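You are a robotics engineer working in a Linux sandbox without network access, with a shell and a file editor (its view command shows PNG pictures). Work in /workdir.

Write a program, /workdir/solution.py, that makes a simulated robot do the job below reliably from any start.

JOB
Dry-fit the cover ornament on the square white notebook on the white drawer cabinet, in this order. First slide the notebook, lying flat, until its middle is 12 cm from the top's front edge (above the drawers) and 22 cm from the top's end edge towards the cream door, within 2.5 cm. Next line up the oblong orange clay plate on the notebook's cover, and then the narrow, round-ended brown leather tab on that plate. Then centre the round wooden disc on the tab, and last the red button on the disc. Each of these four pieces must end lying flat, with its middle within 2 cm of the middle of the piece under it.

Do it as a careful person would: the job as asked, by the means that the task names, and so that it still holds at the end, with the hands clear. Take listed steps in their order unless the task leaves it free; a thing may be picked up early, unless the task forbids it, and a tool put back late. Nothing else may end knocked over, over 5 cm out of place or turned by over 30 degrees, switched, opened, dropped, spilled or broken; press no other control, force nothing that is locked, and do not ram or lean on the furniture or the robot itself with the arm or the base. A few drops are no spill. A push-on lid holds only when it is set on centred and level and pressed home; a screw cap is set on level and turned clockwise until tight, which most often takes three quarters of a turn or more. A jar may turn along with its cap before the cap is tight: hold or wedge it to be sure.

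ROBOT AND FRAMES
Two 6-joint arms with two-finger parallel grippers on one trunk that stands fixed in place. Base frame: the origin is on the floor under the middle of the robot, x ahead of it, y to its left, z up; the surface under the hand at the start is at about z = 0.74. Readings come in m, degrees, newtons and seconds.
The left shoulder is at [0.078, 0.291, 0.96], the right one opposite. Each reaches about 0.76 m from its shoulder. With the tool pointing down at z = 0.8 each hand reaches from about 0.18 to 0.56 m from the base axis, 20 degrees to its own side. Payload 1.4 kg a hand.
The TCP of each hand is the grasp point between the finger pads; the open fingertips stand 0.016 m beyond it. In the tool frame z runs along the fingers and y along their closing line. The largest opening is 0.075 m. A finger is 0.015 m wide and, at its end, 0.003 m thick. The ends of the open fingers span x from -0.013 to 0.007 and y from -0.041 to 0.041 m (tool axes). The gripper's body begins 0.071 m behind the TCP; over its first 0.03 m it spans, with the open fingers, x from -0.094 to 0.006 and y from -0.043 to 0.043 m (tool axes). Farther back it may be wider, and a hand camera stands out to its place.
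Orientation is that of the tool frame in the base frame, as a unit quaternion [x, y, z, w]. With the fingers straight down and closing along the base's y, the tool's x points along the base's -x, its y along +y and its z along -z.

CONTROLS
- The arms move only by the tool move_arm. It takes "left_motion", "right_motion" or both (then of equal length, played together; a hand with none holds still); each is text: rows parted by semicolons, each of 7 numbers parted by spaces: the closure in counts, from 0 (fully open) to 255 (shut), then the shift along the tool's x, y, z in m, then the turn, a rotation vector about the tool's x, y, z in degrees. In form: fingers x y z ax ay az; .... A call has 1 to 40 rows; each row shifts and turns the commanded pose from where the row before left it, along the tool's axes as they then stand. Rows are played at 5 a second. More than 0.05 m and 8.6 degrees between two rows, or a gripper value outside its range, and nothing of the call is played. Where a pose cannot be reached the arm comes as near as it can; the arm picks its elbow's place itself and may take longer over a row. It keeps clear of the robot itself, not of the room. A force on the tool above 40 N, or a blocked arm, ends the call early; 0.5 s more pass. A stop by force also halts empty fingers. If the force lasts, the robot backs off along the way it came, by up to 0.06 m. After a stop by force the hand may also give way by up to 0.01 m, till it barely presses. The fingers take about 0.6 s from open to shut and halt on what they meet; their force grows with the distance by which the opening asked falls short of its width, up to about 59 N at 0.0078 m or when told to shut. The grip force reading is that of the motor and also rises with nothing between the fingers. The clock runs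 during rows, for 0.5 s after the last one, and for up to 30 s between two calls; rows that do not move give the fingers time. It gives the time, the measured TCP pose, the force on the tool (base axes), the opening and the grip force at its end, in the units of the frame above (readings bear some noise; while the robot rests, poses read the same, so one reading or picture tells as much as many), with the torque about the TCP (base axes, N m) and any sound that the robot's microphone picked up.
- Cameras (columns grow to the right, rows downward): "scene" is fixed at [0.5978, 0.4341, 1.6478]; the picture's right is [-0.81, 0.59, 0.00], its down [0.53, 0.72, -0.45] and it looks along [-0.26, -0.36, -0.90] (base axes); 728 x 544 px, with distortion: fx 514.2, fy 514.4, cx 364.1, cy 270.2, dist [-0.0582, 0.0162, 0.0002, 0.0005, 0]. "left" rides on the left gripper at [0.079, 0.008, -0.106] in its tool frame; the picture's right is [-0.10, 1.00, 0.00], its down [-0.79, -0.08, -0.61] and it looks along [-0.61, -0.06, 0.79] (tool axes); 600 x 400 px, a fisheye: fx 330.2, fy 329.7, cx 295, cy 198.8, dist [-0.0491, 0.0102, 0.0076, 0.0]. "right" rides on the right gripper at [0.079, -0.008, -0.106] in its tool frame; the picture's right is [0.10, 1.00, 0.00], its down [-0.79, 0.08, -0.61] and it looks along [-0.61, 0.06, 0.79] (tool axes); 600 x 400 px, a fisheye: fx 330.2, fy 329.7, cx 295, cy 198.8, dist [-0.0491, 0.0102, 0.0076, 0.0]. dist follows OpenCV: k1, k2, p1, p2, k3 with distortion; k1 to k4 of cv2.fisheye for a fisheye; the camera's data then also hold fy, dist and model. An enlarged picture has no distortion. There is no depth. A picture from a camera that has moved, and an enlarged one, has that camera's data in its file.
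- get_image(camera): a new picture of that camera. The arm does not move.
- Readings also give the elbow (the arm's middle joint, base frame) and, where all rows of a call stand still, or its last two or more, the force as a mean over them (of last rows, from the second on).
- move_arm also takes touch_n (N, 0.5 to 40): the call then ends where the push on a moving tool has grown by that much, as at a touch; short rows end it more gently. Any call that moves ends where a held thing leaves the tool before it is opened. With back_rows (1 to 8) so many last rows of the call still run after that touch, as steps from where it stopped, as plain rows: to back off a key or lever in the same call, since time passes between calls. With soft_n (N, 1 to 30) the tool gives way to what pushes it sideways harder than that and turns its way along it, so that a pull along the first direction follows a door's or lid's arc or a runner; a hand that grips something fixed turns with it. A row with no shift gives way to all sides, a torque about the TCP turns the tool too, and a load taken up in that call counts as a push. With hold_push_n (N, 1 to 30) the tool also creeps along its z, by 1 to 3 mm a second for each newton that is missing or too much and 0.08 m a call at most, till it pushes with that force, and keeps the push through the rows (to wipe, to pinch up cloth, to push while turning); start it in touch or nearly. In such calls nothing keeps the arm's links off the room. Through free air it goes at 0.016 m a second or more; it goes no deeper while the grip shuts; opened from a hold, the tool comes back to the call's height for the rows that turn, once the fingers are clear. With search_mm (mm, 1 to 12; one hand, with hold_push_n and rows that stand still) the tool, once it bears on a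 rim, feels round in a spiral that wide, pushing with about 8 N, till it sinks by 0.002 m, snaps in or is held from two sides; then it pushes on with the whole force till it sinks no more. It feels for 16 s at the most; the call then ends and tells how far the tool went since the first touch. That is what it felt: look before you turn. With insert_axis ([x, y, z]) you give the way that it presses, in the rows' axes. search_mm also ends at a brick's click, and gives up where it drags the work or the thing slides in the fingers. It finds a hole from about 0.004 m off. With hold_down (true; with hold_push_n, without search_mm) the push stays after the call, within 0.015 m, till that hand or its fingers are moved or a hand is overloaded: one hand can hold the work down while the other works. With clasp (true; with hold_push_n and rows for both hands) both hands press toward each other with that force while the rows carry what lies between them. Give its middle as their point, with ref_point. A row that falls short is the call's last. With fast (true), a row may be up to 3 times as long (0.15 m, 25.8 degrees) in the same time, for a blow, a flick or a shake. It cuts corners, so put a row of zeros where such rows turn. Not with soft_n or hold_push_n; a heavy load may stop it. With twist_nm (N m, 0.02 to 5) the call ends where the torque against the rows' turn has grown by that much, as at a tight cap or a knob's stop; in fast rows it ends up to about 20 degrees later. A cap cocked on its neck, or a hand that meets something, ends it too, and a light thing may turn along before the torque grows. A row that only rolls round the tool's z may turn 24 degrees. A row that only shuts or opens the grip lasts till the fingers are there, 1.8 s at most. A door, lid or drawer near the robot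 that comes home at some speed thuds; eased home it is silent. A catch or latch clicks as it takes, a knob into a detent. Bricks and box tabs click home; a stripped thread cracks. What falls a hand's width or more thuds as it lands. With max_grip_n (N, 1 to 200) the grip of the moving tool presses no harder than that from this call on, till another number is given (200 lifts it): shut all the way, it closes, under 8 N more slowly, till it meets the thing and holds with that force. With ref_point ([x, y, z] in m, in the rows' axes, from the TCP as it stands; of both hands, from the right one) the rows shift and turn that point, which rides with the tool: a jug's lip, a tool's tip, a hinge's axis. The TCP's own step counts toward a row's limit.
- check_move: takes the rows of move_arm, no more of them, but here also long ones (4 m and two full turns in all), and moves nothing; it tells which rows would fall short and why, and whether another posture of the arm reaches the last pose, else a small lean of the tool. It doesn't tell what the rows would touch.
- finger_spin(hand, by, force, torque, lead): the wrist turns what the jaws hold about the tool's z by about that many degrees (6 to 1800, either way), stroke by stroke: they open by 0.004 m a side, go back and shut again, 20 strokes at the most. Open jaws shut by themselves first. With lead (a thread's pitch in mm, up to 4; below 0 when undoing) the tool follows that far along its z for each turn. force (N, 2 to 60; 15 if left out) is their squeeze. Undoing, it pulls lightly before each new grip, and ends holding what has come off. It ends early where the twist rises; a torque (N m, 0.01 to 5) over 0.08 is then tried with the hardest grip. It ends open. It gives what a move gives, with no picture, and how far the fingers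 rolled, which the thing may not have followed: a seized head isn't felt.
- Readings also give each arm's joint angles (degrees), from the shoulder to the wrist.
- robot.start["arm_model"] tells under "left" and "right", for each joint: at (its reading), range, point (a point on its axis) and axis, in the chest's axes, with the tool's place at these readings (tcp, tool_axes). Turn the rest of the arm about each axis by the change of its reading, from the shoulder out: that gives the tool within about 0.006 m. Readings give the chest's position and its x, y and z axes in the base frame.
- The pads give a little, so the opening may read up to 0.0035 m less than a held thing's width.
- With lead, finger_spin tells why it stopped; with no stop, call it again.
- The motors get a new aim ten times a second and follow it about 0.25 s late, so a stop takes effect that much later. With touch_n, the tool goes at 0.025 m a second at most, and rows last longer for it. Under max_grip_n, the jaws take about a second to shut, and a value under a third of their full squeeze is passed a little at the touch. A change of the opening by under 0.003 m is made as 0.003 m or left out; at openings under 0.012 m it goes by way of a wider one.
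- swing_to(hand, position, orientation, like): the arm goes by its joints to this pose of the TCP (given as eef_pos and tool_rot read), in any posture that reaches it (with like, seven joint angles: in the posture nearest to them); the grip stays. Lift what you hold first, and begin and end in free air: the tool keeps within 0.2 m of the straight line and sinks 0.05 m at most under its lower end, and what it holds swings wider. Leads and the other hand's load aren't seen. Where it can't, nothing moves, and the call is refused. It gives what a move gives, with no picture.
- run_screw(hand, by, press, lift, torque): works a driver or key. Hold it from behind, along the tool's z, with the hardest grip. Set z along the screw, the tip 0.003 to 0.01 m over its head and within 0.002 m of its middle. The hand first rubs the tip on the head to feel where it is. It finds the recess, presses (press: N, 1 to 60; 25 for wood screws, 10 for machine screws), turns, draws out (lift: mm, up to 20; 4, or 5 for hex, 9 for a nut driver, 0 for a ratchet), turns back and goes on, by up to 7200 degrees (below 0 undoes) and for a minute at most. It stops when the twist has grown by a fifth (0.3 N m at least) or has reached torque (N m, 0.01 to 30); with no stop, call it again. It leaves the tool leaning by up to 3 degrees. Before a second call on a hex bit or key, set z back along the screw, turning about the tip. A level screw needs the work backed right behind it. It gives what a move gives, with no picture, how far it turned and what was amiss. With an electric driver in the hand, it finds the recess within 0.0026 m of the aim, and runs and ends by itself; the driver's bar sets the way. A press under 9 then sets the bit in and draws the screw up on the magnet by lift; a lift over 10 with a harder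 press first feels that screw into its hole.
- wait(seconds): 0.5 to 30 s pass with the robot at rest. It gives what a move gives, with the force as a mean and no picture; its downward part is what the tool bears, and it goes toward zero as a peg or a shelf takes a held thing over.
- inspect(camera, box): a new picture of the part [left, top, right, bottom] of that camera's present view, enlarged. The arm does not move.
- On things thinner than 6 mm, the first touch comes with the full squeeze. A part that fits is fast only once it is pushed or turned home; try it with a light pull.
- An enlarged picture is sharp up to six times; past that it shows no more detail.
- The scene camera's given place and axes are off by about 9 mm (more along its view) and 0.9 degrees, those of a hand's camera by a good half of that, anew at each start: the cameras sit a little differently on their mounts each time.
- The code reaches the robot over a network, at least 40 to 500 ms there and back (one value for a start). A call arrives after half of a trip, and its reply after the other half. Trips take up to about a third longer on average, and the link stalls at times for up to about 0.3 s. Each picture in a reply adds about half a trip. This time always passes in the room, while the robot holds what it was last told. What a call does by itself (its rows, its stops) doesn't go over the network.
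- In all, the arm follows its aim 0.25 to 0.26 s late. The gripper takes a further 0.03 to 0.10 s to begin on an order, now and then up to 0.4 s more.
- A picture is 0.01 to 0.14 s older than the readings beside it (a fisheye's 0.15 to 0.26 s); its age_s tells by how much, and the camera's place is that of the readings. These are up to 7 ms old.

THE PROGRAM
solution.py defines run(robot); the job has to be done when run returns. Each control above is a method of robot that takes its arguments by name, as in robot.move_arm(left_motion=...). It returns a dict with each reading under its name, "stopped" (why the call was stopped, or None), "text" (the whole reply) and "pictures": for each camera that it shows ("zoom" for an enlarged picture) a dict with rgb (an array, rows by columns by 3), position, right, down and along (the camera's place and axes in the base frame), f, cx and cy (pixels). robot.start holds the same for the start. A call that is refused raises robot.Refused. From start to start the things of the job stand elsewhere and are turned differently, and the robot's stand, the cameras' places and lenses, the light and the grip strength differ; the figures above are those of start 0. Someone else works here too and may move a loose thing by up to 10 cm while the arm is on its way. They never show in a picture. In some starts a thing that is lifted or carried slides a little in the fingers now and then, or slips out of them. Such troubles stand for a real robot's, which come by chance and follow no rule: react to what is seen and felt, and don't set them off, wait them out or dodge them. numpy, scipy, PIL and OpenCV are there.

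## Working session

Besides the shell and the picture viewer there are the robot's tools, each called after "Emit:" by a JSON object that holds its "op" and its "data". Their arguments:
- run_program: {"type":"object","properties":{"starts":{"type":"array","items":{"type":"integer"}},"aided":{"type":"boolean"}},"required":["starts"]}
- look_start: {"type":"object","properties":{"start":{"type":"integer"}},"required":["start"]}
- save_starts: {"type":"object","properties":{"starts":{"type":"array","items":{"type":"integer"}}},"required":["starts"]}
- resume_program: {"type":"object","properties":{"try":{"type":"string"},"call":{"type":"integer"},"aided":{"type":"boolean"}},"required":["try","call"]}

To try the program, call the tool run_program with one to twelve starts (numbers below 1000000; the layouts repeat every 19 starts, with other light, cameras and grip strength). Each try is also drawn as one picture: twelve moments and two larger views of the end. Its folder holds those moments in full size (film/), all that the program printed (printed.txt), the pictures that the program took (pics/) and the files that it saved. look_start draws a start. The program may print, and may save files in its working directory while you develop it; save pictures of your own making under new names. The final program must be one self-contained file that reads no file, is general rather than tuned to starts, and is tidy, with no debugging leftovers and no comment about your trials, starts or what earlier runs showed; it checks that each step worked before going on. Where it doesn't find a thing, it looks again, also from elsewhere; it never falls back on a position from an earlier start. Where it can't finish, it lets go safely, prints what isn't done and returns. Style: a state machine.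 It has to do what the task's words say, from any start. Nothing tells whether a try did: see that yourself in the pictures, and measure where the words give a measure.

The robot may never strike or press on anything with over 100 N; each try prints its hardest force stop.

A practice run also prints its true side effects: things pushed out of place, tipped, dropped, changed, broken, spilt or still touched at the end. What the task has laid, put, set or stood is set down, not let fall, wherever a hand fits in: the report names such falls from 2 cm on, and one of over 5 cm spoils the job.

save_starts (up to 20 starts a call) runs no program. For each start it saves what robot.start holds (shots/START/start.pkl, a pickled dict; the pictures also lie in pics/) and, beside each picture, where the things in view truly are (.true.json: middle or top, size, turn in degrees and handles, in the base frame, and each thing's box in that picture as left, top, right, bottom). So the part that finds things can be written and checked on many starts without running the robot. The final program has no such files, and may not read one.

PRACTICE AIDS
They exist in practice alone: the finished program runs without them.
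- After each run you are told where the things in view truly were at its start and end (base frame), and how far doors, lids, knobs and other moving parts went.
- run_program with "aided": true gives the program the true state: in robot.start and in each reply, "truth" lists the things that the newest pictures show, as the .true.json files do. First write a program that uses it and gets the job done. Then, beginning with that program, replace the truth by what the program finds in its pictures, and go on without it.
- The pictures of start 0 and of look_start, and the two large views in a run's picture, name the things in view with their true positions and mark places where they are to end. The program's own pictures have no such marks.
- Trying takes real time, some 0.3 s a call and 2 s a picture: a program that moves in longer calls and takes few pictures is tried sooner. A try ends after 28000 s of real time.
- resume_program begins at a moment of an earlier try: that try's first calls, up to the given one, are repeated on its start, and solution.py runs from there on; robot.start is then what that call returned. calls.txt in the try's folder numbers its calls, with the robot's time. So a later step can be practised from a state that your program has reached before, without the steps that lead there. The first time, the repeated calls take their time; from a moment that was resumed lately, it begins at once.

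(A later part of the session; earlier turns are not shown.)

```bash
cd /workdir; ls; ls runs | tail -20; grep -v '^     mv' runs/007_start1/dev.txt | cut -c1-220 | head -150
```

```text
__pycache__
dev
pics
runs
shots
solution.py
start0
002_start18
003_start0
004_start1
005_start0
005_start15
005_start17
006_start0
007_start0
007_start1
007_start2
007_start3
STATE survey None spot None 
  LOOK 0 call 3 right 2.2s pla69*[9,8,1d] tab54*[7,4,1d] but36*[-4,19] | drop [] missed ['notebook', 'disc', 'corner'] off [-0.5 -1.   5.8] [ 2.8 -1.6  0. ] 
  LOOK 1 call 6 left 1.1s not100*[-3,2,-3d] dis60*[-12,3] but36[1,14] cor39*[8,15,-3d] | drop [] missed [] off [-2.2  2.4 -1.2] [ 0.6 -2.2 -0.1] 
  LOOK 2 call 8 left 0.3s not92[3,3,0d] pla35[3,-1,-0d] dis57[3,3] but13[4,2] cor30[6,2,0d] | drop [] missed [] off [ 3.7 -1.7 -1.5] [ 0.1 -2.1  2.5] 
STATE choose None spot None 
STATE inspect notebook spot [432.1  52.3] left tilt 10 yaw -30->-30 gap 75 off [-0.  0.]
  LOOK 3 call 11 left 0.3s not95[3,4,-0d] pla66[2,-2,-1d] tab54[-1,-1,-1d] | drop [] missed [] off [ 2.6  2.  -0.9] [-0.9 -2.1  1.8] 
STATE choose notebook spot [432.1  52.3] left tilt 10 yaw -30->-30 gap 75 off [-0.  0.]
STATE slide notebook spot [431.1  53.9] left tilt 10 yaw -30->-30 gap 75 off [-0.  0.]
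STATE check notebook spot [431.1  53.9] left tilt 10 yaw -30->-30 gap 75 off [-0.  0.]
  LOOK 4 call 30 left 0.3s not93[-2,2,-1d] pla45[-3,-0,-0d] dis54[-2,1] but36[-1,3] cor36[2,3,-0d] | drop [] missed [] off [-0.   1.6  1. ] [-0.6 -1.8  2.3] 
  LOOK 5 call 32 left 0.2s not86[-1,2,-1d] pla48[-4,-1,-0d] dis54[-2,1] cor33[4,3,-1d] | drop [] missed [] off [-1.7 -2.7 -2.2] [-0.1 -2.5  2. ] 
STATE choose notebook spot [431.1  53.9] left tilt 10 yaw -30->-30 gap 75 off [-0.  0.]
STATE inspect notebook spot [416.   11.7] left tilt 0 yaw -40->-40 gap 75 off [-0.  0.]
  LOOK 6 call 35 left 0.2s not85[-2,2,-1d] tab39[-6,1,-1d] dis55[-3,1] cor22[4,4,-1d] | drop [] missed [] off [-0.4 -0.5 -1.1] [-0.1 -2.3  1.7] 
STATE choose notebook spot [416.   11.7] left tilt 0 yaw -40->-40 gap 75 off [-0.  0.]
STATE slide notebook spot [415.4  11.8] left tilt 0 yaw -40->-40 gap 75 off [-0.  0.]
STATE check notebook spot [415.4  11.8] left tilt 0 yaw -40->-40 gap 75 off [-0.  0.]
  LOOK 7 call 50 left 0.3s not84[-2,2,-1d] pla66[-5,-1,-1d] dis60[-4,-0] but36[-0,4] cor36[3,3,-1d] | drop [] missed [] off [-2.6 -0.5 -0. ] [-0.7 -1.9  1.4] 
  LOOK 8 call 52 left 0.2s not95[-2,2,-1d] pla44[-6,-2,-0d] dis59[-4,-0] cor33[3,3,-1d] | drop [] missed [] off [-2.8 -3.4 -2.2] [-0.1 -2.6  1.8] 
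STATE choose notebook spot [415.4  11.8] left tilt 0 yaw -40->-40 gap 75 off [-0.  0.]
STATE inspect plate spot None right tilt 0 yaw -0->84 gap 64 off [0. 0.]
  LOOK 9 call 56 right 0.2s not50[-3,2,-1d] pla70[-6,-1,-1d] dis52[-5,-0] | drop [] missed [] off [-6.5 -0.9  3.8] [ 0.5 -0.7 -2.2] 
STATE choose plate spot None right tilt 0 yaw -0->84 gap 64 off [0. 0.]
STATE approach plate spot None right tilt 0 yaw -1->84 gap 64 off [0. 0.]
  LOOK 10 call 64 right 0.2s pla70[-6,-1,-1d] dis59[-5,-1] | drop [] missed [] off [-6.6 -0.8  3.6] [ 0.1 -0.3 -2.1] 
STATE grasp plate spot None right tilt 0 yaw -1->84 gap 64 off [0. 0.]
STATE carry plate spot None right tilt 0 yaw -1->84 gap 64 off [0. 0.]
  LOOK 11 call 74 right 0.2s dis36[-6,-1] | drop ['notebook'] missed [] off [-2.2 -3.1 -2.2] [ 1.1  2.5 -1.6] hold [-1.8  1.3  3.5] 0
  LOOK 12 call 77 right 0.2s not47[-4,1,-0d] dis33[-6,-0] | drop [] missed [] off [-2.8 -1.9 -3.3] [ 1.4  1.2 -1.7] hold [-2.3  1.4  4.9] -1
  LOOK 13 call 83 right 0.2s not46[-4,0,-0d] dis33[-6,-0] | drop [] missed [] off [-2.9 -0.7 -3. ] [ 1.5  1.3 -1.5] hold [-2.4  1.6  5.3] -1
STATE place plate spot None right tilt 0 yaw -1->84 gap 64 off [0. 0.]
STATE check plate spot None right tilt 0 yaw -1->84 gap 64 off [0. 0.]
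  LOOK 14 call 97 right 0.3s not84[-2,2,-0d] pla69[-2,2,-1d] dis50[-5,2] cor34[1,4,-0d] | drop [] missed [] off [-2.2  2.9 -2.8] [ 1.6  1.2 -1.2] 
STATE choose plate spot None right tilt 0 yaw -1->84 gap 64 off [0. 0.]
STATE inspect tab spot None right tilt 0 yaw -1->85 gap 46 off [0. 0.]
  LOOK 15 call 101 right 0.2s not82[-3,2,-0d] pla67[-2,2,-1d] tab54[-4,2,-1d] | drop [] missed [] off [-4.   3.6  1.7] [ 1.4 -0.7 -1.3] 
STATE choose tab spot None right tilt 0 yaw -1->85 gap 46 off [0. 0.]
STATE approach tab spot None right tilt 0 yaw -1->85 gap 46 off [0. 0.]
  LOOK 16 call 105 right 0.2s not47[-3,2,-0d] tab52[-4,2,-0d] dis35[-5,2] | drop [] missed [] off [-3.8  2.8  0.6] [ 1.5 -0.7 -1.2] 
STATE grasp tab spot None right tilt 0 yaw -1->85 gap 46 off [0. 0.]
STATE carry tab spot None right tilt 0 yaw -1->85 gap 46 off [0. 0.]
  LOOK 17 call 116 right 0.2s not45[-3,2,-0d] pla70[-2,1,-0d] but13[-4,5] | drop [] missed [] off [-2.7 -0.2 -1. ] [ 1.1  0.7 -1.4] hold [ 2.   0.5 -0.4] -0
  LOOK 18 call 119 right 0.6s not49[-3,2,-0d] pla34[-3,1,-1d] dis29[-5,1] | drop [] missed [] off [-2.6 -0.3 -2.1] [ 1.8  1.3 -1.1] hold [ 2.   0.5 -0.4] -0
  LOOK 19 call 121 right 0.6s not51[-3,1,-0d] pla23[-2,2,-1d] dis33[-5,1] | drop [] missed [] off [-3.2  0.3 -2.5] [ 1.7  1.3 -1.1] hold [ 2.   0.5 -0.4] -0
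STATE place tab spot None right tilt 0 yaw -1->85 gap 46 off [0. 0.]
STATE check tab spot None right tilt 0 yaw -1->85 gap 46 off [0. 0.]
  LOOK 20 call 136 right 0.3s not83[-2,2,-0d] pla50[-2,2,-1d] tab50[-1,2,-0d] dis50[-4,2] but13[-3,6] cor36[1,4,-0d] | drop [] missed [] off [-1.9  2.7 -2.7] [ 1.6  1.2 -1. ] 
STATE choose tab spot None right tilt 0 yaw -1->85 gap 46 off [0. 0.]
STATE inspect disc spot None right tilt 15 yaw 30->41 gap 64 off [-0.  0.]
  LOOK 21 call 140 right 0.2s not69[-2,2,-0d] tab53[-1,3,0d] dis60[-4,2] | drop [] missed [] off [-0.5  2.9 -2.6] [ 1.9  0.6 -0.2] 
STATE choose disc spot None right tilt 15 yaw 30->41 gap 64 off [-0.  0.]
STATE approach disc spot None right tilt 15 yaw 30->41 gap 64 off [-0.  0.]
  LOOK 22 call 144 right 0.2s not39[-2,2,0d] dis60[-4,2] | drop [] missed [] off [-0.1  0.7 -4. ] [ 2.2  0.3 -0.6] 
STATE grasp disc spot None right tilt 15 yaw 30->41 gap 64 off [-0.  0.]
STATE carry disc spot None right tilt 15 yaw 30->41 gap 64 off [-0.  0.]
  LOOK 23 call 156 right 0.2s tab48[-1,2,0d] | drop [] missed [] off [-0.7  0.4 -4.3] [ 2.2  0.3 -0.5] hold [0.4 0.1 0.4] 0
  LOOK 24 call 159 right 0.6s not68[-2,2,-0d] but36[-3,5] cor29[1,4,-0d] | drop [] missed ['tab'] off [-2.1  0.  -1.4] [ 1.2  0.4 -0.8] hold [0.5 0.4 0.1] 0
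  LOOK 25 call 161 right 0.6s not67[-2,2,-0d] but30[-3,5] cor27[1,4,-0d] | drop [] missed ['tab'] off [-2.4  0.  -1.3] [ 1.2  0.4 -0.8] hold [ 1.   0.2 -0.6] 0
STATE place disc spot None right tilt 15 yaw 30->41 gap 64 off [-0.  0.]
STATE check disc spot None right tilt 15 yaw 30->41 gap 64 off [-0.  0.]
  LOOK 26 call 179 right 1.1s not89[-2,2,-0d] dis60[-2,2] but36[-2,6] | drop ['tab'] missed ['plate', 'tab'] off [-1.6  1.2 -1.3] [ 1.5  0.5 -0.6] 
STATE choose disc spot None right tilt 15 yaw 30->41 gap 64 off [-0.  0.]
STATE inspect button spot None left tilt 0 yaw -30->-39 gap 44 off [0. 0.]
  LOOK 27 call 183 left 0.3s not50[-2,3,0d] dis41[-2,2] but36[-2,4] | drop [] missed [] off [-3.   2.1  4.9] [ 0.8 -2.2  2.3] 
STATE choose button spot None left tilt 0 yaw -30->-39 gap 44 off [0. 0.]
STATE approach button spot None left tilt 0 yaw -30->-39 gap 44 off [0. 0.]
  LOOK 28 call 190 left 0.2s but36[-2,4] | drop [] missed [] off [-2.9  2.7  3.1] [ 0.8 -2.2  2.3] 
STATE grasp button spot None left tilt 0 yaw -30->-39 gap 44 off [0. 0.]
STATE carry button spot None left tilt 0 yaw -30->-39 gap 44 off [0. 0.]
  LOOK 29 call 199 left 0.3s tab22[-1,6,3d] dis59[-1,3] | drop ['notebook'] missed [] off [ 6.1 -7.3  5.5] [-0.2 -3.7  4.1] hold [-1.9  0.3  0.9] 0
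  LOOK 30 call 202 left 0.5s  | drop [] missed ['disc'] off [ 6.1 -7.3  5.5] [-0.2 -3.7  4.1] hold [ 1.2 -0.2 -0.4] 0
  LOOK 31 call 205 left 0.4s not74[-1,3,1d] pla28[-2,2,0d] | drop [] missed ['disc'] off [-0.9 -1.2 -1.7] [ 0.4 -2.1  3.4] hold [ 2.5 -0.4 -0.7] 0
  LOOK 32 call 208 left 0.5s not71[-1,3,1d] | drop [] missed ['disc'] off [-1.4 -1.1 -2.1] [ 0.3 -2.2  3.4] hold [ 2.3 -0.4 -0.7] 0
STATE place button spot None left tilt 0 yaw -30->-39 gap 44 off [0. 0.]
STATE check button spot None left tilt 0 yaw -30->-39 gap 44 off [0. 0.]
  LOOK 33 call 225 left 1.2s not93[-1,1,0d] pla19[-1,1,0d] but33[-3,4] cor20[1,2,0d] | drop [] missed ['disc', 'tab'] off [-0.6 -2.9 -1.2] [ 0.  -2.   2.9] 
STATE choose button spot None left tilt 0 yaw -30->-39 gap 44 off [0. 0.]
STATE finish button spot None left tilt 0 yaw -30->-39 gap 44 off [0. 0.]
  LOOK 34 call 227 left 1.3s not85[-1,1,0d] pla29[-2,1,0d] dis54*[-1,2] but31*[-3,-1] cor37[1,2,0d] | drop [] missed ['tab'] off [-1.1 -2.7 -1.8] [ 0.1 -2.2  2.6] 
  LOOK 35 call 229 left 0.9s not94[-1,1,0d] pla31[-2,-0,-0d] dis44[-2,1] but36[-2,2] cor33[1,1,0d] | drop [] missed ['tab'] off [-3.2 -4.5 -1.3] [ 0.3 -2.6  2.4] 
STATE choose button spot None left tilt 0 yaw -30->-39 gap 44 off [0. 0.]
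STATE inspect button spot [365.3 147.5] left tilt 0 yaw -45->-27 gap 44 off [0. 0.]
  LOOK 36 call 231 left 0.3s not94[-2,1,0d] pla40[-2,-0,-0d] but36[-2,1] cor20[1,1,0d] | drop [] missed [] off [-2.7 -3.2 -0.9] [ 0.1 -2.6  2.7] 
STATE choose button spot [365.3 147.5] left tilt 0 yaw -45->-27 gap 44 off [0. 0.]
STATE approach button spot [365.4 147.2] left tilt 0 yaw -45->-27 gap 44 off [0. 0.]
  LOOK 37 call 236 left 0.3s not74[-2,1,0d] pla38[-2,-0,-0d] but36[-2,1] | drop [] missed [] off [-2.  -2.2 -1.3] [ 0.2 -2.5  2.9] 
STATE grasp button spot [365.4 147.2] left tilt 0 yaw -45->-27 gap 44 off [0. 0.]
STATE carry button spot [365.4 147.2] left tilt 0 yaw -45->-27 gap 44 off [0. 0.]
  LOOK 38 call 246 left 0.2s pla39[6,-2,-1d] | drop ['disc'] missed [] off [-0.3 -2.1  1.6] [ 0.6 -4.4  2.1] hold [ 6.5 -0.4  1.4] 0
  LOOK 39 call 249 left 0.2s  | drop [] missed [] off [-0.3 -2.1  1.6] [ 0.6 -4.4  2.1] hold [ 6.5 -0.5  1.9] 0
  LOOK 40 call 253 left 0.2s not35[-2,1,0d] | drop [] missed [] off [-0.9 -2.2  0.8] [ 1.2 -4.2  2.6] hold [ 6.3 -0.5  1.7] 0
STATE place button spot [365.4 147.2] left tilt 0 yaw -45->-27 gap 44 off [0. 0.]
STATE check button spot [365.4 147.2] left tilt 0 yaw -45->-27 gap 44 off [0. 0.]
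  LOOK 41 call 267 left 1.2s not56[-1,1,-0d] tab16[48,22,-1d] but36[0,-0] | drop ['disc'] missed ['plate'] off [-0.  -4.6  0.6] [ 0.8 -2.7  2.2] 
STATE choose button spot [365.4 147.2] left tilt 0 yaw -45->-27 gap 44 off [0. 0.]
STATE inspect disc spot None left tilt 0 yaw 0->-39 gap 64 off [0. 0.]
  LOOK 42 call 271 left 0.3s not83[-1,0,0d] dis58*[-0,-0] but36[-0,0] | drop [] missed [] off [-0.1 -7.2 -6.6] [ 1.2 -3.2  2.8] 
STATE choose disc spot None left tilt 0 yaw 0->-39 gap 64 off [0. 0.]
STATE approach disc spot None left tilt 0 yaw 0->-39 gap 64 off [0. 0.]
  LOOK 43 call 276 left 0.5s not66[-1,-0,-0d] but36[-0,1] | drop [] missed ['disc'] off [-0.8 -6.7 -3.3] [ 0.9 -2.8  2.6] 
STATE check disc spot None left tilt 0 yaw 0->-39 gap 64 off [0. 0.]
  LOOK 44 call 280 left 1.1s not84[-1,-1,-0d] but36[-0,1] | drop [] missed ['disc', 'plate', 'tab'] off [-0.1 -7.1 -3.6] [ 1.  -2.6  2.8] 
  LOOK 45 call 282 left 1.2s not89[-1,-1,-0d] but36[-0,1] | drop [] missed ['disc', 'plate', 'tab'] off [-1.  -8.  -2.1] [ 1.  -2.4  2.7] 
STATE choose disc spot None left tilt 0 yaw 0->-39 gap 64 off [0. 0.]
STATE survey disc spot None left tilt 0 yaw 0->-39 gap 64 off [0. 0.]
  LOOK 46 call 285 right 0.4s not85[-1,-1,-0d] dis52*[-1,2] but36[-0,1] | drop [] missed [] off [-0.8  0.9 -1.6] [ 1.5 -0.9 -1.3] 
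STATE choose disc spot None left tilt 0 yaw 0->-39 gap 64 off [0. 0.]
STATE inspect disc spot None left tilt 0 yaw 0->-39 gap 64 off [0. 0.]
  LOOK 47 call 289 left 0.5s not87[-1,-1,0d] but36[-0,1] | drop [] missed ['disc'] off [ 0.1 -8.  -2. ] [ 1.2 -2.4  2.9] 
  LOOK 48 call 291 left 0.5s not90[-1,-1,0d] but36[-0,1] | drop [] missed ['disc'] off [-0.8 -8.6 -0.9] [ 1.2 -2.2  2.8] 
STATE choose disc spot None left tilt 0 yaw 0->-39 gap 64 off [0. 0.]
STATE survey disc spot None left tilt 0 yaw 0->-39 gap 64 off [0. 0.]
  LOOK 49 call 294 right 0.4s not82[-1,-1,0d] but36[-1,1] | drop [] missed ['disc'] off [-1.3  0.4 -1.6] [ 1.5 -1.1 -1.3] 
  LOOK 50 call 297 left 0.4s not58[-1,-1,-0d] but36[-1,1] cor38[2,2,-0d] | drop [] missed ['disc'] off [ 0.8 -5.4  0.1] [ 0.9 -2.4  2.3] 
  LOOK 51 call 299 left 0.4s not77[-0,-1,-0d] dis40*[-2,-2] but36[-1,0] cor32[2,2,-0d] | drop [] missed [] off [ 0.5 -6.1  2.8] [ 1.2 -1.9  2.1] 
STATE choose disc spot None left tilt 0 yaw 0->-39 gap 64 off [0. 0.]
STATE inspect disc spot None left tilt 0 yaw 0->-39 gap 64 off [0. 0.]
  LOOK 52 call 302 left 0.3s not82[-2,-0,-0d] dis60[-1,-1] but36[-1,0] | drop [] missed [] off [-1.1 -8.8 -6.5] [ 1.6 -3.3  3. ] 
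STATE choose disc spot None left tilt 0 yaw 0->-39 gap 64 off [0. 0.]
STATE approach disc spot None left tilt 0 yaw 0->-39 gap 64 off [0. 0.]
  LOOK 53 call 309 left 0.4s not64[-1,-1,0d] but36[-1,1] | drop [] missed ['disc'] off [-1.1 -7.4 -3.7] [ 1.1 -2.8  2.7] 
STATE check disc spot None left tilt 0 yaw 0->-39 gap 64 off [0. 0.]
  LOOK 54 call 313 left 1.1s not82[-2,-1,0d] but36[-1,1] | drop [] missed ['disc', 'plate', 'tab'] off [-0.5 -8.  -3.5] [ 1.1 -2.5  2.9] 
  LOOK 55 call 315 left 1.1s not89[-2,-1,0d] but36[-1,1] | drop [] missed ['disc', 'plate', 'tab'] off [-1.1 -8.6 -1.9] [ 1.  -2.3  2.8] 
STATE choose disc spot None left tilt 0 yaw 0->-39 gap 64 off [0. 0.]
STATE survey disc spot None left tilt 0 yaw 0->-39 gap 64 off [0. 0.]
  LOOK 56 call 318 right 0.4s not83[-1,-1,0d] but36[-1,1] | drop [] missed ['disc'] off [-1.5  0.1 -1.4] [ 1.4 -1.1 -1.3] 
  LOOK 57 call 321 left 0.4s not57[-1,-1,-0d] but36[-1,1] cor38[2,2,-0d] | drop [] missed ['disc'] off [ 0.3 -5.8 -0.1] [ 0.9 -2.4  2.4] 
  LOOK 58 call 323 left 0.4s not79[-1,-1,-0d] dis41*[-3,-2] but36[-1,0] cor33[2,2,-0d] | drop [] missed [] off [ 0.1 -7.   2.8] [ 1.2 -2.1  2.1] 
STATE choose disc spot None left tilt 0 yaw 0->-39 gap 64 off [0. 0.]
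STATE inspect disc spot None left tilt 0 yaw 0->-39 gap 64 off [0. 0.]
  LOOK 59 call 326 left 0.3s not82[-2,-1,-0d] dis60[-2,-1] but36[-1,0] | drop [] missed [] off [-0.9 -9.1 -6.4] [ 1.7 -3.3  3. ] 
STATE choose disc spot None left tilt 0 yaw 0->-39 gap 64 off [0. 0.]
STATE approach disc spot None left tilt 0 yaw 0->-39 gap 64 off [0. 0.]
  LOOK 60 call 331 left 0.5s not66[-2,-1,0d] but36[-1,1] | drop [] missed ['disc'] off [-1.1 -7.5 -3.9] [ 1.3 -2.8  2.7] 
STATE check disc spot None left tilt 0 yaw 0->-39 gap 64 off [0. 0.]
  LOOK 61 call 335 left 1.1s not83[-2,-1,0d] but36[-1,1] | drop [] missed ['disc', 'plate', 'tab'] off [-0.6 -8.2 -3.8] [ 1.1 -2.7  2.8] 
  LOOK 62 call 337 left 1.1s not88[-2,-1,0d] but36[-1,1] | drop [] missed ['disc', 'plate', 'tab'] off [-1.4 -8.8 -2.5] [ 1.2 -2.3  2.8] 
STATE choose disc spot None left tilt 0 yaw 0->-39 gap 64 off [0. 0.]
STATE survey disc spot None left tilt 0 yaw 0->-39 gap 64 off [0. 0.]
  LOOK 63 call 340 right 0.4s not84[-2,-1,0d] but36[-1,1] | drop [] missed ['disc'] off [-1.8  0.  -1.5] [ 1.4 -1.1 -1.3] 
  LOOK 64 call 343 left 0.4s not57[-2,-1,-0d] but36[-1,1] cor37[2,2,-0d] | drop [] missed ['disc'] off [ 0.3 -6.1 -0.4] [ 0.9 -2.4  2.3] 
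  LOOK 65 call 345 left 0.4s not80[-1,-1,-0d] but36[-1,0] cor33[2,2,-0d] | drop [] missed ['disc'] off [-0.6 -6.3  1.6] [ 1.  -2.2  2. ] 
  LOOK 66 call 347 left 0.4s not85[-1,-1,-0d] dis58*[-1,-2] but36[-1,0] | drop [] missed [] off [  0.2 -10.1   1.2] [ 2.1 -2.2  2.7] 
STATE choose disc spot None left tilt 0 yaw 0->-39 gap 64 off [0. 0.]
STATE inspect disc spot None left tilt 0 yaw 0->-39 gap 64 off [0. 0.]
  LOOK 67 call 350 left 0.4s not83[-1,-1,-0d] but36[-1,0] | drop [] missed ['disc'] off [-0.  -7.6 -2.6] [ 0.9 -2.4  2.9] 
  LOOK 68 call 352 left 0.4s not92[-1,-1,0d] but36[-1,1] | drop [] missed ['disc'] off [-0.5 -8.7 -1.9] [ 0.9 -2.2  2.9] 
STATE choose disc spot None left tilt 0 yaw 0->-39 gap 64 off [0. 0.]
```

```bash
cd /workdir/dev; cat p1_base.py p2_vision.py
```

```text
"""Dry-fit the cover ornament: slide the notebook to its place, then stack the four pieces on it.

World  finds the things by their outlines and keeps one estimate of where they lie and of how far
       each camera, and with it each hand, is from where it is read.
Arm    moves one soft-jointed arm in that corrected frame and finds surfaces by touch.
Job    is the state machine; every step is checked by sight or feel before the next one begins.
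"""
from collections import Counter, namedtuple
from enum import Enum, auto

import cv2
import numpy as np
from scipy.spatial.transform import Rotation

# The job. Lengths are in metres and angles in radians, unless a name says degrees.
TOP_Z = 0.74
FROM_FRONT_EDGE, FROM_END_EDGE = 0.12, 0.22
STACK = ("notebook", "plate", "tab", "disc", "button")
PIECES = STACK[1:]
SIDES = ("left", "right")

# A thing is a flat prism with rounded corners. It looks the same when turned by `symmetry_deg`
# (0: round). `hue` and `value` bound its colour, taken relative to the white of the cabinet.
Shape = namedtuple("Shape", "length width radius height symmetry_deg hue value")
SHAPES = {
    "notebook": Shape(0.160, 0.160, 0.002, 0.020, 90, None, (0.55, 2.0)),
    "plate": Shape(0.070, 0.050, 0.003, 0.008, 180, (9, 27), (0.58, 2.0)),
    "tab": Shape(0.080, 0.032, 0.012, 0.002, 180, (8, 21), (0.10, 0.90)),
    "disc": Shape(0.050, 0.050, 0.025, 0.008, 0, (22, 48), (0.42, 2.0)),
    "button": Shape(0.030, 0.030, 0.015, 0.005, 0, (-12, 6), (0.30, 2.0)),
    "corner": Shape(0.30, 0.30, 0.0, 0.0, 360, None, (0.55, 2.0)),  # of front edge and end edge
}

# The gripper, in tool axes.
MAX_GAP = 0.075
TIP = np.array([0.002, 0.0, 0.016])  # between the ends of the fingers, where a thing is pinched
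APEX = np.array([0.006, 0.0022, 0.016])  # a finger's point; its y counts from the pad
UP = np.array([0.0, 0.0, 1.0])


# ---------------------------------------------------------------------------------------------
# Geometry
# ---------------------------------------------------------------------------------------------
def rot(vector):
    return cv2.Rodrigues(np.array(vector, float))[0]


def rotvec(matrix):
    return Rotation.from_matrix(matrix).as_rotvec()


def turn(yaw):
    """The matrix that turns plane vectors by yaw."""
    c, s = np.cos(yaw), np.sin(yaw)
    return np.array([[c, -s], [s, c]])


def heading(yaw):
    return turn(yaw)[:, 0]


def wrap(angle, period):
    return (angle + period / 2) % period - period / 2


def ramp(value, low, high):
    """0 at low, 1 at high, straight between them."""
    return np.clip((value - low) / (high - low), 0.0, 1.0)


def hand_axes(yaw, tilt):
    """Tool axes with a level closing line: the fingers point down, tilted towards yaw."""
    return rot(yaw * UP) @ rot([0.0, -tilt, 0.0]) @ np.diag([-1.0, 1.0, -1.0])


def outline(name):
    """Points round a thing in its own plane axes, and the outward normal at each."""
    shape = SHAPES[name]
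    if name == "corner":
        run = np.linspace(0.01, shape.length, 30)[:, None]
        return (np.vstack([run * [0, -1], run * [1, 0]]),
                np.repeat([[-1.0, 0.0], [0.0, 1.0]], len(run), axis=0))
    step = np.clip(shape.length / 22, 0.0025, 0.006)
    half = np.array([shape.length, shape.width]) / 2 - shape.radius
    points, normals = [], []
    for k, sign in enumerate([(1, 1), (-1, 1), (-1, -1), (1, -1)]):
        count = int(shape.radius * np.pi / 2 / step)
        for i in range(count):
            normals.append(heading((k + (i + 0.5) / count) * np.pi / 2))
            points.append(half * sign + shape.radius * normals[-1])
        normal, along = turn((k + 1) * np.pi / 2).T
        count = int(2 * half[k % 2] / step)
        for i in range(count):
            normals.append(normal)
            points.append(half * sign + shape.radius * normal
                          + along * 2 * half[k % 2] * (i + 0.5) / count)
    return np.array(points), np.array(normals)


OUTLINES = {name: outline(name) for name in SHAPES}


def placed_outline(name, pose):
    """The outline of a thing at pose (x, y, z of its underside, yaw), in base axes."""
    points, normals = OUTLINES[name]
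    turned = turn(pose[3] if SHAPES[name].symmetry_deg else 0.0).T
    return points @ turned + pose[:2], normals @ turned


def distance_to(name, pose, points):
    """How far plane points lie outside a thing's footprint; negative inside it."""
    shape = SHAPES[name]
    half = np.array([shape.length, shape.width]) / 2 - shape.radius
    excess = np.abs((points - pose[:2]) @ turn(pose[3])) - half
    return (np.linalg.norm(np.maximum(excess, 0), axis=-1)
            + np.minimum(excess.max(axis=-1), 0) - shape.radius)


def clearance(name, pose, places, other, other_pose):
    """The room between two things, for each of the places that the first one's middle may take."""
    points = placed_outline(other, other_pose)[0] - (places - pose[:2])[..., None, :]
    return np.minimum(distance_to(name, pose, points).min(axis=-1),
                      distance_to(other, other_pose, places))


def grid_round(middle, half, step):
    xs, ys = (step * np.arange(-round(h / step), round(h / step) + 1) for h in half)
    return middle + np.stack(np.meshgrid(xs, ys, indexing="ij"), axis=-1)


# ---------------------------------------------------------------------------------------------
# Seeing
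# ---------------------------------------------------------------------------------------------
CELL = 0.002  # grid of the coarse search
DIRECTIONS = 16
SEARCH_MIDDLE, SEARCH_HALF = np.array([0.50, -0.08]), np.array([0.27, 0.46])

# Edge points of one thing in one picture: their indices in its outline, their heights above its
# underside, their pixels and their normals in the picture.
Marks = namedtuple("Marks", "index height pixels normals")
# A sighting is `sure` if it shows so much of a thing that it counts against what was known before.
Sighting = namedtuple("Sighting", "pose marks sure")


def sample(image, pixels, border=0.0):
    pixels = pixels.astype(np.float32)
    return cv2.remap(image, pixels[..., 0], pixels[..., 1], cv2.INTER_LINEAR, borderValue=border)


def contrast(name, inside, outside):
    """The step in Lab colour across an edge, in units of a clear edge of that thing."""
    step = inside - outside
    if name == "notebook":  # lighter and less pink than its sides, its shadow and the cabinet
        return (step[..., 0] - step[..., 1]) / 3.0
    return np.sqrt(np.square(step).sum(axis=-1)) / (18.0 if name == "corner" else 14.0)


class View:
    """One picture with its camera. An `offset` shifts that camera and turns it about `pivot`."""

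    def __init__(self, picture, camera, pivot=None):
        self.picture, self.camera = picture, camera
        self.centre = np.array(picture["position"], float)
        self.pivot = self.centre.copy() if pivot is None else pivot
        self.axes = rot(rotvec(np.array([picture[k] for k in ("right", "down", "along")]).T))
        self.focal = np.array([picture["f"], picture.get("fy", picture["f"])])
        self.middle = np.array([picture["cx"], picture["cy"]])
        self.dist = np.array(picture.get("dist", np.zeros(5)), float)
        rgb = cv2.GaussianBlur(picture["rgb"].astype(np.float32), (0, 0), 0.8)
        rgb /= self.white(rgb)
        self.lab = cv2.cvtColor(np.clip(0.8 * rgb, 0, 1), cv2.COLOR_RGB2Lab)
        hue, self.saturation, self.value = cv2.split(cv2.cvtColor(rgb, cv2.COLOR_RGB2HSV))
        self.hue = wrap(hue, 360)
        robot = ((self.value < 0.45) & (self.saturation * self.value < 0.11)
                 & (self.saturation < 0.6)).astype(np.uint8)
        robot = cv2.morphologyEx(robot, cv2.MORPH_OPEN, np.ones((5, 5)))
        self.hidden = cv2.dilate(robot, np.ones((5, 5))).astype(np.float32)

    def white(self, rgb):
        """The colour of the cabinet's top in this picture."""
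        spots = np.mgrid[0.33:0.70:0.01, -0.30:0.20:0.01, TOP_Z:TOP_Z + 0.5].reshape(3, -1).T
        colours = sample(rgb, self.project(spots, np.zeros(6))[None])[0]
        colours = colours[colours.min(axis=1) > np.maximum(0.65 * colours.max(axis=1), 70)]
        if len(colours) < 30:
            return np.percentile(rgb.reshape(-1, 3), 90, axis=0).astype(np.float32) + 1
        light = colours.sum(axis=1)
        return np.median(colours[light >= np.median(light)], axis=0)

    def eye(self, offset):
        return self.pivot + offset[:3] + rot(offset[3:]) @ (self.centre - self.pivot)

    def project(self, points, offset):
        local = (points - self.eye(offset)) @ (rot(offset[3:]) @ self.axes)
        across = np.maximum(np.hypot(local[..., 0], local[..., 1]), 1e-9)
        angle, k = np.minimum(np.arctan2(across, local[..., 2]), 1.4), self.dist
        if self.picture.get("model") == "fisheye":
            radius = angle * np.polyval([*k[3::-1], 1.0], angle ** 2)
        else:
            radius = np.tan(angle) * np.polyval([k[4], k[1], k[0], 1.0], np.tan(angle) ** 2)
        return local[..., :2] * (radius / across)[..., None] * self.focal + self.middle

    def fisheye_ray(self, pixel):
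        plane = (pixel - self.middle) / self.focal
        angle = radius = np.linalg.norm(plane)
        for _ in range(8):
            angle = radius / np.polyval([*self.dist[3::-1], 1.0], angle ** 2)
        return self.axes @ np.append(np.sin(angle) * plane / radius, np.cos(angle))

    def likeness(self, name):
        """For each pixel, from 0 to 1: could it be the colour of this thing?"""
        shape = SHAPES[name]
        low, high = shape.value
        fit = ramp(self.value, low - 0.1, low) * ramp(self.value, high + 0.08, high)
        if shape.hue is None:
            return fit * ramp(self.saturation, 0.30, 0.18)
        low, high = shape.hue
        return (fit * ramp(self.saturation, 0.15, 0.30)
                * ramp(self.hue, low - 5, low) * ramp(self.hue, high + 5, high))

    def hide(self, name, pose, offset):
        """Masks a thing, so that the edges it covers don't count against the things under it."""
        points = placed_outline(name, pose)[0]
        solid = np.vstack([np.insert(points, 2, pose[2] + h, axis=1)
                           for h in (0.0, SHAPES[name].height)])
        hull = cv2.convexHull(self.project(solid, offset).round().astype(np.int32))
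        cv2.fillConvexPoly(self.hidden, hull, 1.0)

    def edge_levels(self, name, points, normals, offset):
        """The height at which each outline point shows as an edge, and whether it shows at all."""
        facing = ((self.eye(offset)[:2] - points) * normals).sum(axis=-1)
        if name == "corner":  # the top's edges stand out only against the floor beyond them
            return np.zeros(facing.shape), facing < -0.02
        own_sides = name in ("plate", "button")  # their sides have the colour of their faces
        height = np.where(own_sides & (facing > 0), 0.0, SHAPES[name].height)
        return height, np.ones(facing.shape, bool)

    def match(self, name, offset, middle, half, z, yaws):
        """The pose within `half` of `middle`, at height z, where the outline meets most edges."""
        points, normals = OUTLINES[name]
        pad = int(np.linalg.norm(points, axis=1).max() / CELL) + 2
        nx, ny = (np.asarray(half) / CELL).astype(int)
        grid = grid_round(middle, (CELL * (nx + pad), CELL * (ny + pad)), CELL)
        stack = np.dstack([self.lab, self.likeness(name)])
        layers = {}
        for height in {0.0, SHAPES[name].height}:
            pixels = self.project(np.insert(grid, 2, z + height, axis=2), offset)
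            layers[height] = (cv2.GaussianBlur(sample(stack, pixels), (0, 0), 0.6),
                              sample(self.hidden, pixels, 1.0))
        span = 1.6 if name in PIECES else 2.3
        votes = np.zeros((DIRECTIONS, *grid.shape[:2]), np.float32)
        for k in range(DIRECTIONS):
            normal = heading(2 * np.pi * k / DIRECTIONS)
            heights, shown = self.edge_levels(name, grid, normal, offset)
            for height, (colour, hidden) in layers.items():
                use = shown & (heights == height)
                if use.any():
                    inside, outside = (self.shifted(colour, s * normal) for s in (-span, span))
                    use &= sum(self.shifted(hidden, s * normal) for s in (-span, span)) < 0.2
                    edge = ramp(contrast(name, inside[..., :3], outside[..., :3]), 0.25, 1.0)
                    votes[k] += use * (inside[..., 3] * edge - 0.35)
        best, best_pose = 0.0, None
        for yaw in yaws:
            cells = np.round(points @ turn(yaw).T / CELL).astype(int) + pad
            angles = np.arctan2(normals[:, 1], normals[:, 0]) + yaw
            bins = np.round(angles * DIRECTIONS / (2 * np.pi)).astype(int) % DIRECTIONS
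            score = np.zeros((2 * nx + 1, 2 * ny + 1), np.float32)
            for (i, j), k in zip(cells, bins):
                score += votes[k, i:i + 2 * nx + 1, j:j + 2 * ny + 1]
            score = cv2.GaussianBlur(score, (0, 0), 0.8) / len(points)
            if score.max() > best:
                i, j = np.unravel_index(score.argmax(), score.shape)
                best, best_pose = score.max(), np.array([*grid[i + pad, j + pad], z, yaw])
        return best, best_pose

    @staticmethod
    def shifted(layer, cells):
        matrix = np.array([[1.0, 0.0, -cells[1]], [0.0, 1.0, -cells[0]]])
        return cv2.warpAffine(layer, matrix, layer.shape[1::-1], borderMode=cv2.BORDER_REPLICATE)

    def marks(self, name, pose, offset, reach):
        """The edges within `reach` of the outline, and how many outline points are in sight."""
        points, normals = placed_outline(name, pose)
        height, shown = self.edge_levels(name, points, normals, offset)
        pixels, out, along = (
            self.project(np.column_stack([points + step, pose[2] + height]), offset)
            for step in (0.0, 0.001 * normals, 0.001 * normals @ turn(np.pi / 2)))
        along = along - pixels
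        along /= np.maximum(np.linalg.norm(along, axis=1, keepdims=True), 1e-9)
        across = along @ turn(np.pi / 2)
        per_mm = ((out - pixels) * across).sum(axis=1)
        across *= np.sign(per_mm)[:, None]
        limit = np.maximum(np.abs(per_mm) * reach * 1000, 2.0)[:, None]
        steps = np.arange(-15.0, 15.1, 0.5)
        lines = pixels[:, None] + steps[:, None] * across[:, None]
        lab = np.mean([sample(self.lab, lines + s * along[:, None]) for s in (-2, 0, 2)], axis=0)
        hidden = sample(self.hidden, lines, 1.0) > 0.1
        near = np.abs(steps) <= limit
        shown &= ~(hidden & (np.abs(steps) <= 3)).any(axis=1)
        inside = np.roll(sample(self.likeness(name), lines), 5, axis=1)
        sharp, clear = (contrast(name, np.roll(lab, n, axis=1), np.roll(lab, -n, axis=1)) * inside
                        for n in (2, 4))
        usable = near & (np.abs(steps) <= 12) & ~hidden & ~np.roll(hidden, -4, axis=1)
        peaks = usable & (sharp >= np.roll(sharp, 1, axis=1)) & (sharp >= np.roll(sharp, -1, axis=1))
        score = peaks * np.sqrt(np.maximum(sharp, 0)) * np.exp(-0.7 * (steps / limit) ** 2)
        rows, best = np.arange(len(points)), score.argmax(axis=1)
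        index = np.flatnonzero(shown & (score[rows, best] > 0) & (clear[rows, best] > 0.45))
        before, peak, after = (sharp[index, best[index] + i] for i in (-1, 0, 1))
        shift = steps[best[index]] + 0.25 * (before - after) / (before - 2 * peak + after - 1e-6)
        found = pixels[index] + shift[:, None] * across[index]
        return Marks(index, height[index], found, across[index]), shown.sum()

    def misfit(self, name, marks, pose, offset):
        """How far the outline lies from its marks, in units of an edge's usual error."""
        points = placed_outline(name, pose)[0][marks.index]
        points = np.column_stack([points, pose[2] + marks.height])
        usual = np.hypot(0.85, 0.00045 * self.focal[0] / np.linalg.norm(points - self.centre, axis=1))
        return ((self.project(points, offset) - marks.pixels) * marks.normals).sum(axis=1) / usual

    def finger_point(self, near):
        """The pixel of the finger's point near a pixel, if it stands out against a light ground."""
        scale, size = 3, np.array([61, 71])
        patch = cv2.getRectSubPix(self.value, tuple(size), tuple(near))
        patch = cv2.resize(patch, None, fx=scale, fy=scale)
        dark, light = np.percentile(patch, [5, 75])
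        labels = cv2.connectedComponents((patch < (dark + light) / 2).astype(np.uint8))[1]
        low = labels[-1][labels[-1] > 0]
        if light - dark < 0.4 or len(low) == 0:
            return None
        ys, xs = np.nonzero(labels == np.bincount(low).argmax())
        top = ys.min()
        width = np.count_nonzero(ys == top + 8 * scale) / scale
        if top < 3 * scale or not 5 < width < 14:
            return None
        point = np.array([xs[ys < top + 2 * scale].mean(), top])
        return near + (point - 1) / scale - (size - 1) / 2


class World:
    """A Kalman filter over the cameras' offsets and the things' poses (x, y, underside, yaw)."""

    ANYWHERE = (0.05, 0.05, 0.0003, 0.5)

    def __init__(self):
        self.slot, size = {}, 0
        for name in (*SIDES, "scene", *SHAPES):
            self.slot[name] = slice(size, size + (4 if name in SHAPES else 6))
            size = self.slot[name].stop
        self.mean, self.cov = np.zeros(size), np.eye(size) * 1e-8
        for side in SIDES:
            self.loosen(side, [0.006] * 3 + [0.04] * 3)
        self.loosen("scene", [0.012] * 3 + [0.016] * 3)
        self.known = {}  # for each thing with a known place, how often it has been seen there

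    def __getitem__(self, name):
        return self.mean[self.slot[name]].copy()

    def loosen(self, name, sigma):
        self.cov[self.slot[name], self.slot[name]] += np.diag(np.square(sigma))

    def put(self, name, pose, sigma=0.01):
        """Notes that a thing has been brought to about this pose."""
        self.mean, self.cov = self.reset(self.mean, self.cov, name, pose,
                                         [sigma, sigma, 0.0003, 10 * sigma])
        self.known[name] = 1

    def forget(self, name):
        self.known.pop(name, None)

    def reset(self, mean, cov, name, pose, sigma):
        mean, cov, slot = mean.copy(), cov.copy(), self.slot[name]
        cov[slot, :] = cov[:, slot] = 0.0
        mean[slot], cov[slot, slot] = pose, np.diag(np.square(sigma))
        return mean, cov

    def upper_face(self, name):
        return self[name][2] + SHAPES[name].height

    def resting_height(self, name, place):
        """The height of what a thing with its middle at this place lies on."""
        earlier = STACK[:STACK.index(name)] if name in STACK else ()
        return max([TOP_Z] + [self.upper_face(other) for other in earlier if other in self.known
                              and distance_to(other, self[other], place) < 0])

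    def riders(self, name):
        """The pieces that lie on a thing."""
        return [other for other in STACK[STACK.index(name) + 1:] if other in self.known
                and distance_to(name, self[name], self[other][:2]) < 0]

    def inside_top(self, points):
        """How far plane points lie inside the top's front edge and end edge."""
        corner = self["corner"]
        return ((points - corner[:2]) @ turn(corner[3]) * [1, -1]).min(axis=-1)

    def observe(self, view, wanted=()):
        """Takes in a picture and returns the things seen; `wanted` ones are sought all over it."""
        for name in set(self.known) - {"corner"}:
            self.loosen(name, [0.0004, 0.0004, 0.0, 0.004])
        sightings = {}
        for name in (*STACK[::-1], "corner"):
            found = self.find_near(view, name, self[name]) if name in self.known else None
            if name in wanted and not (found and found.sure):
                found = self.find_anywhere(view, name) or found
            if found:
                sightings[name] = found
            if name in PIECES and (found or name in self.known):
                view.hide(name, found.pose if found else self[name], self[view.camera])
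        seen = self.fuse(view, sightings)
        for name in PIECES:
            pose = self[name]
            z = self.resting_height(name, pose[:2])
            if name in self.known and abs(z - pose[2]) > 0.0015:
                self.put(name, [*pose[:2], z, pose[3]], sigma=0.004)
        return seen

    def find_near(self, view, name, pose, held=False):
        spread = np.sqrt(np.diag(self.cov))
        camera, own = spread[self.slot[view.camera]], spread[self.slot[name]]
        lever = np.linalg.norm(pose[:3] - view.pivot)
        doubt = np.linalg.norm([camera[:3].max(), lever * camera[3:].max(), own[:2].max()])
        half = min(0.008 + 2 * doubt, 0.06)
        count = 0 if SHAPES[name].symmetry_deg == 0 else 2 if own[3] < 0.05 else 5
        yaws = pose[3] + np.radians(4 if name in PIECES else 2.5) * np.arange(-count, count + 1)
        guess = view.match(name, self[view.camera], pose[:2], [half, half], pose[2], yaws)[1]
        return self.refine(view, name, guess, held)

    def find_anywhere(self, view, name):
        offset, symmetry = self[view.camera], SHAPES[name].symmetry_deg
        step = 7.5 if name in PIECES else 3.0
        yaws = np.radians(np.arange(-15, 16, step) if name == "corner"
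                          else np.arange(-symmetry / 2, symmetry / 2, step) if symmetry else [0.0])
        guesses = [view.match(name, offset, SEARCH_MIDDLE, SEARCH_HALF, TOP_Z, yaws)]
        if name in PIECES and "notebook" in self.known:
            guesses.append(view.match(name, offset, self["notebook"][:2], [0.08, 0.08],
                                      self.upper_face("notebook") + 0.004, yaws))
        for score, guess in sorted(guesses, key=lambda g: -g[0]):
            if score > 0:
                place, z = self.landing(name, view.eye(offset), guess)
                guess = view.match(name, offset, place, [0.012, 0.012], z, yaws)[1]
                found = self.refine(view, name, guess)
                if found and found.sure and self.on_cabinet(view, name, found.pose):
                    return found
        return None

    def landing(self, name, eye, pose):
        """Where a thing comes to rest on its line of sight from `eye`: its place and its height."""
        line = pose[:3] + SHAPES[name].height * UP - eye
        for z in sorted({TOP_Z, *(self.upper_face(n) for n in self.known)}, reverse=True):
            place = (eye + line * (z + SHAPES[name].height - eye[2]) / line[2])[:2]
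            if self.resting_height(name, place) >= z:
                break
        return place, self.resting_height(name, place)

    def on_cabinet(self, view, name, pose):
        """Whether a thing at this pose lies on the cabinet, with its white round it."""
        if name == "corner":
            return True
        if "corner" in self.known and self.inside_top(pose[:2]) < -0.02:
            return False
        points, normals = placed_outline(name, pose)
        pixels = view.project(np.insert(points + 0.02 * normals, 2, TOP_Z, axis=1),
                              self[view.camera])[None]
        return pose[2] > TOP_Z + 0.01 or sample(view.likeness("corner"), pixels).mean() > 0.35

    def refine(self, view, name, guess, held=False):
        """Fits one thing to the picture from a guess; returns the sighting if it is a sound one."""
        if guess is None:
            return None
        prior = self.reset(self.mean, self.cov, name, guess, [0.02, 0.02, 0.002, 0.3])
        if held:  # it moves with the camera, so it says nothing about where that is
            prior = self.reset(*prior, view.camera, self[view.camera], [1e-4] * 6)
        state, slot, camera = prior[0], self.slot[name], self.slot[view.camera]
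        for reach in (0.005, 0.003, 0.002, 0.002):
            marks, in_sight = view.marks(name, state[slot], state[camera], reach)
            if len(marks.index) < 10:
                return None
            state = self.solve(view, {name: marks}, *prior, state, spread=reach * 500)[0]
        good = np.abs(view.misfit(name, marks, state[slot], state[camera])) < 1.3
        marks = Marks(*(column[good] for column in marks))
        normals = OUTLINES[name][1]
        weakest_way = np.linalg.eigvalsh(normals[marks.index].T @ normals[marks.index])[0]
        if (in_sight < 0.35 * len(normals) or weakest_way < 0.08 * len(normals)
                or good.sum() < (0.72 if name in PIECES else 0.55) * in_sight):
            return None
        pose = state[slot].copy()
        pose[2] = pose[2] if held else guess[2]
        return Sighting(pose, marks, good.sum() >= (0.5 if name == "corner" else 0.66) * len(normals))

    def solve(self, view, marks, mean, cov, state, spread=np.inf):
        """Gauss-Newton over prior and marks: the new state, its information and its cost."""
        prior = np.linalg.inv(cov)
        for _ in range(3):
            information, pull = prior.copy(), prior @ (mean - state)
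            cost = (state - mean) @ prior @ (state - mean)
            for name, found in marks.items():
                index = np.r_[self.slot[name], self.slot[view.camera]]
                trials = state[index] + 1e-5 * np.eye(11, 10, -1)
                error, *moved = (view.misfit(name, found, x[:4], x[4:]) for x in trials)
                slope = (np.array(moved) - error).T / 1e-5
                weight = 12.0 / len(error) / (1 + (error / spread) ** 2)
                information[np.ix_(index, index)] += slope.T @ (weight[:, None] * slope)
                pull[index] -= slope.T @ (weight * error)
                cost += 12.0 * np.mean(np.square(error))
            state = state + np.linalg.solve(information, pull)
        return state, information, cost

    def fuse(self, view, sightings):
        """Updates the filter and returns the sightings that it took. Where one doesn't fit, the
        thing is taken to have been moved if the sighting is sure; if not, that is dropped."""
        start = self.mean.copy()
        for name, found in sightings.items():
            period, yaw = np.radians(SHAPES[name].symmetry_deg), self.slot[name].stop - 1
            old_turn = wrap(self.mean[yaw] - found.pose[3], period) if period else 0.0
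            self.mean[yaw], start[self.slot[name]] = found.pose[3] + old_turn, found.pose

        def taken(odd):
            return {name for name, found in sightings.items() if found.sure or name not in odd}

        def attempt(odd):
            prior = self.mean, self.cov
            for name in odd & taken(odd):
                prior = self.reset(*prior, name, sightings[name].pose, self.ANYWHERE)
            marks = {name: sightings[name].marks for name in sorted(taken(odd))}
            return self.solve(view, marks, *prior, start)

        odd = set(sightings) - set(self.known)
        result = attempt(odd)
        while result[2] > 24 and set(sightings) - odd:
            options = {name: attempt(odd | {name}) for name in sorted(set(sightings) - odd)}
            name = min(options, key=lambda n: options[n][2] + 8 * sightings[n].sure
                       + 30 * (n == "corner" and sightings[n].sure))
            if options[name][2] > result[2] - 20:
                break
            odd.add(name)
            result = options[name]
        self.mean, self.cov = result[0], np.linalg.inv(result[1])
        for name in taken(odd):
            self.known[name] = 1 if name in odd else self.known[name] + 1
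        return taken(odd)
```

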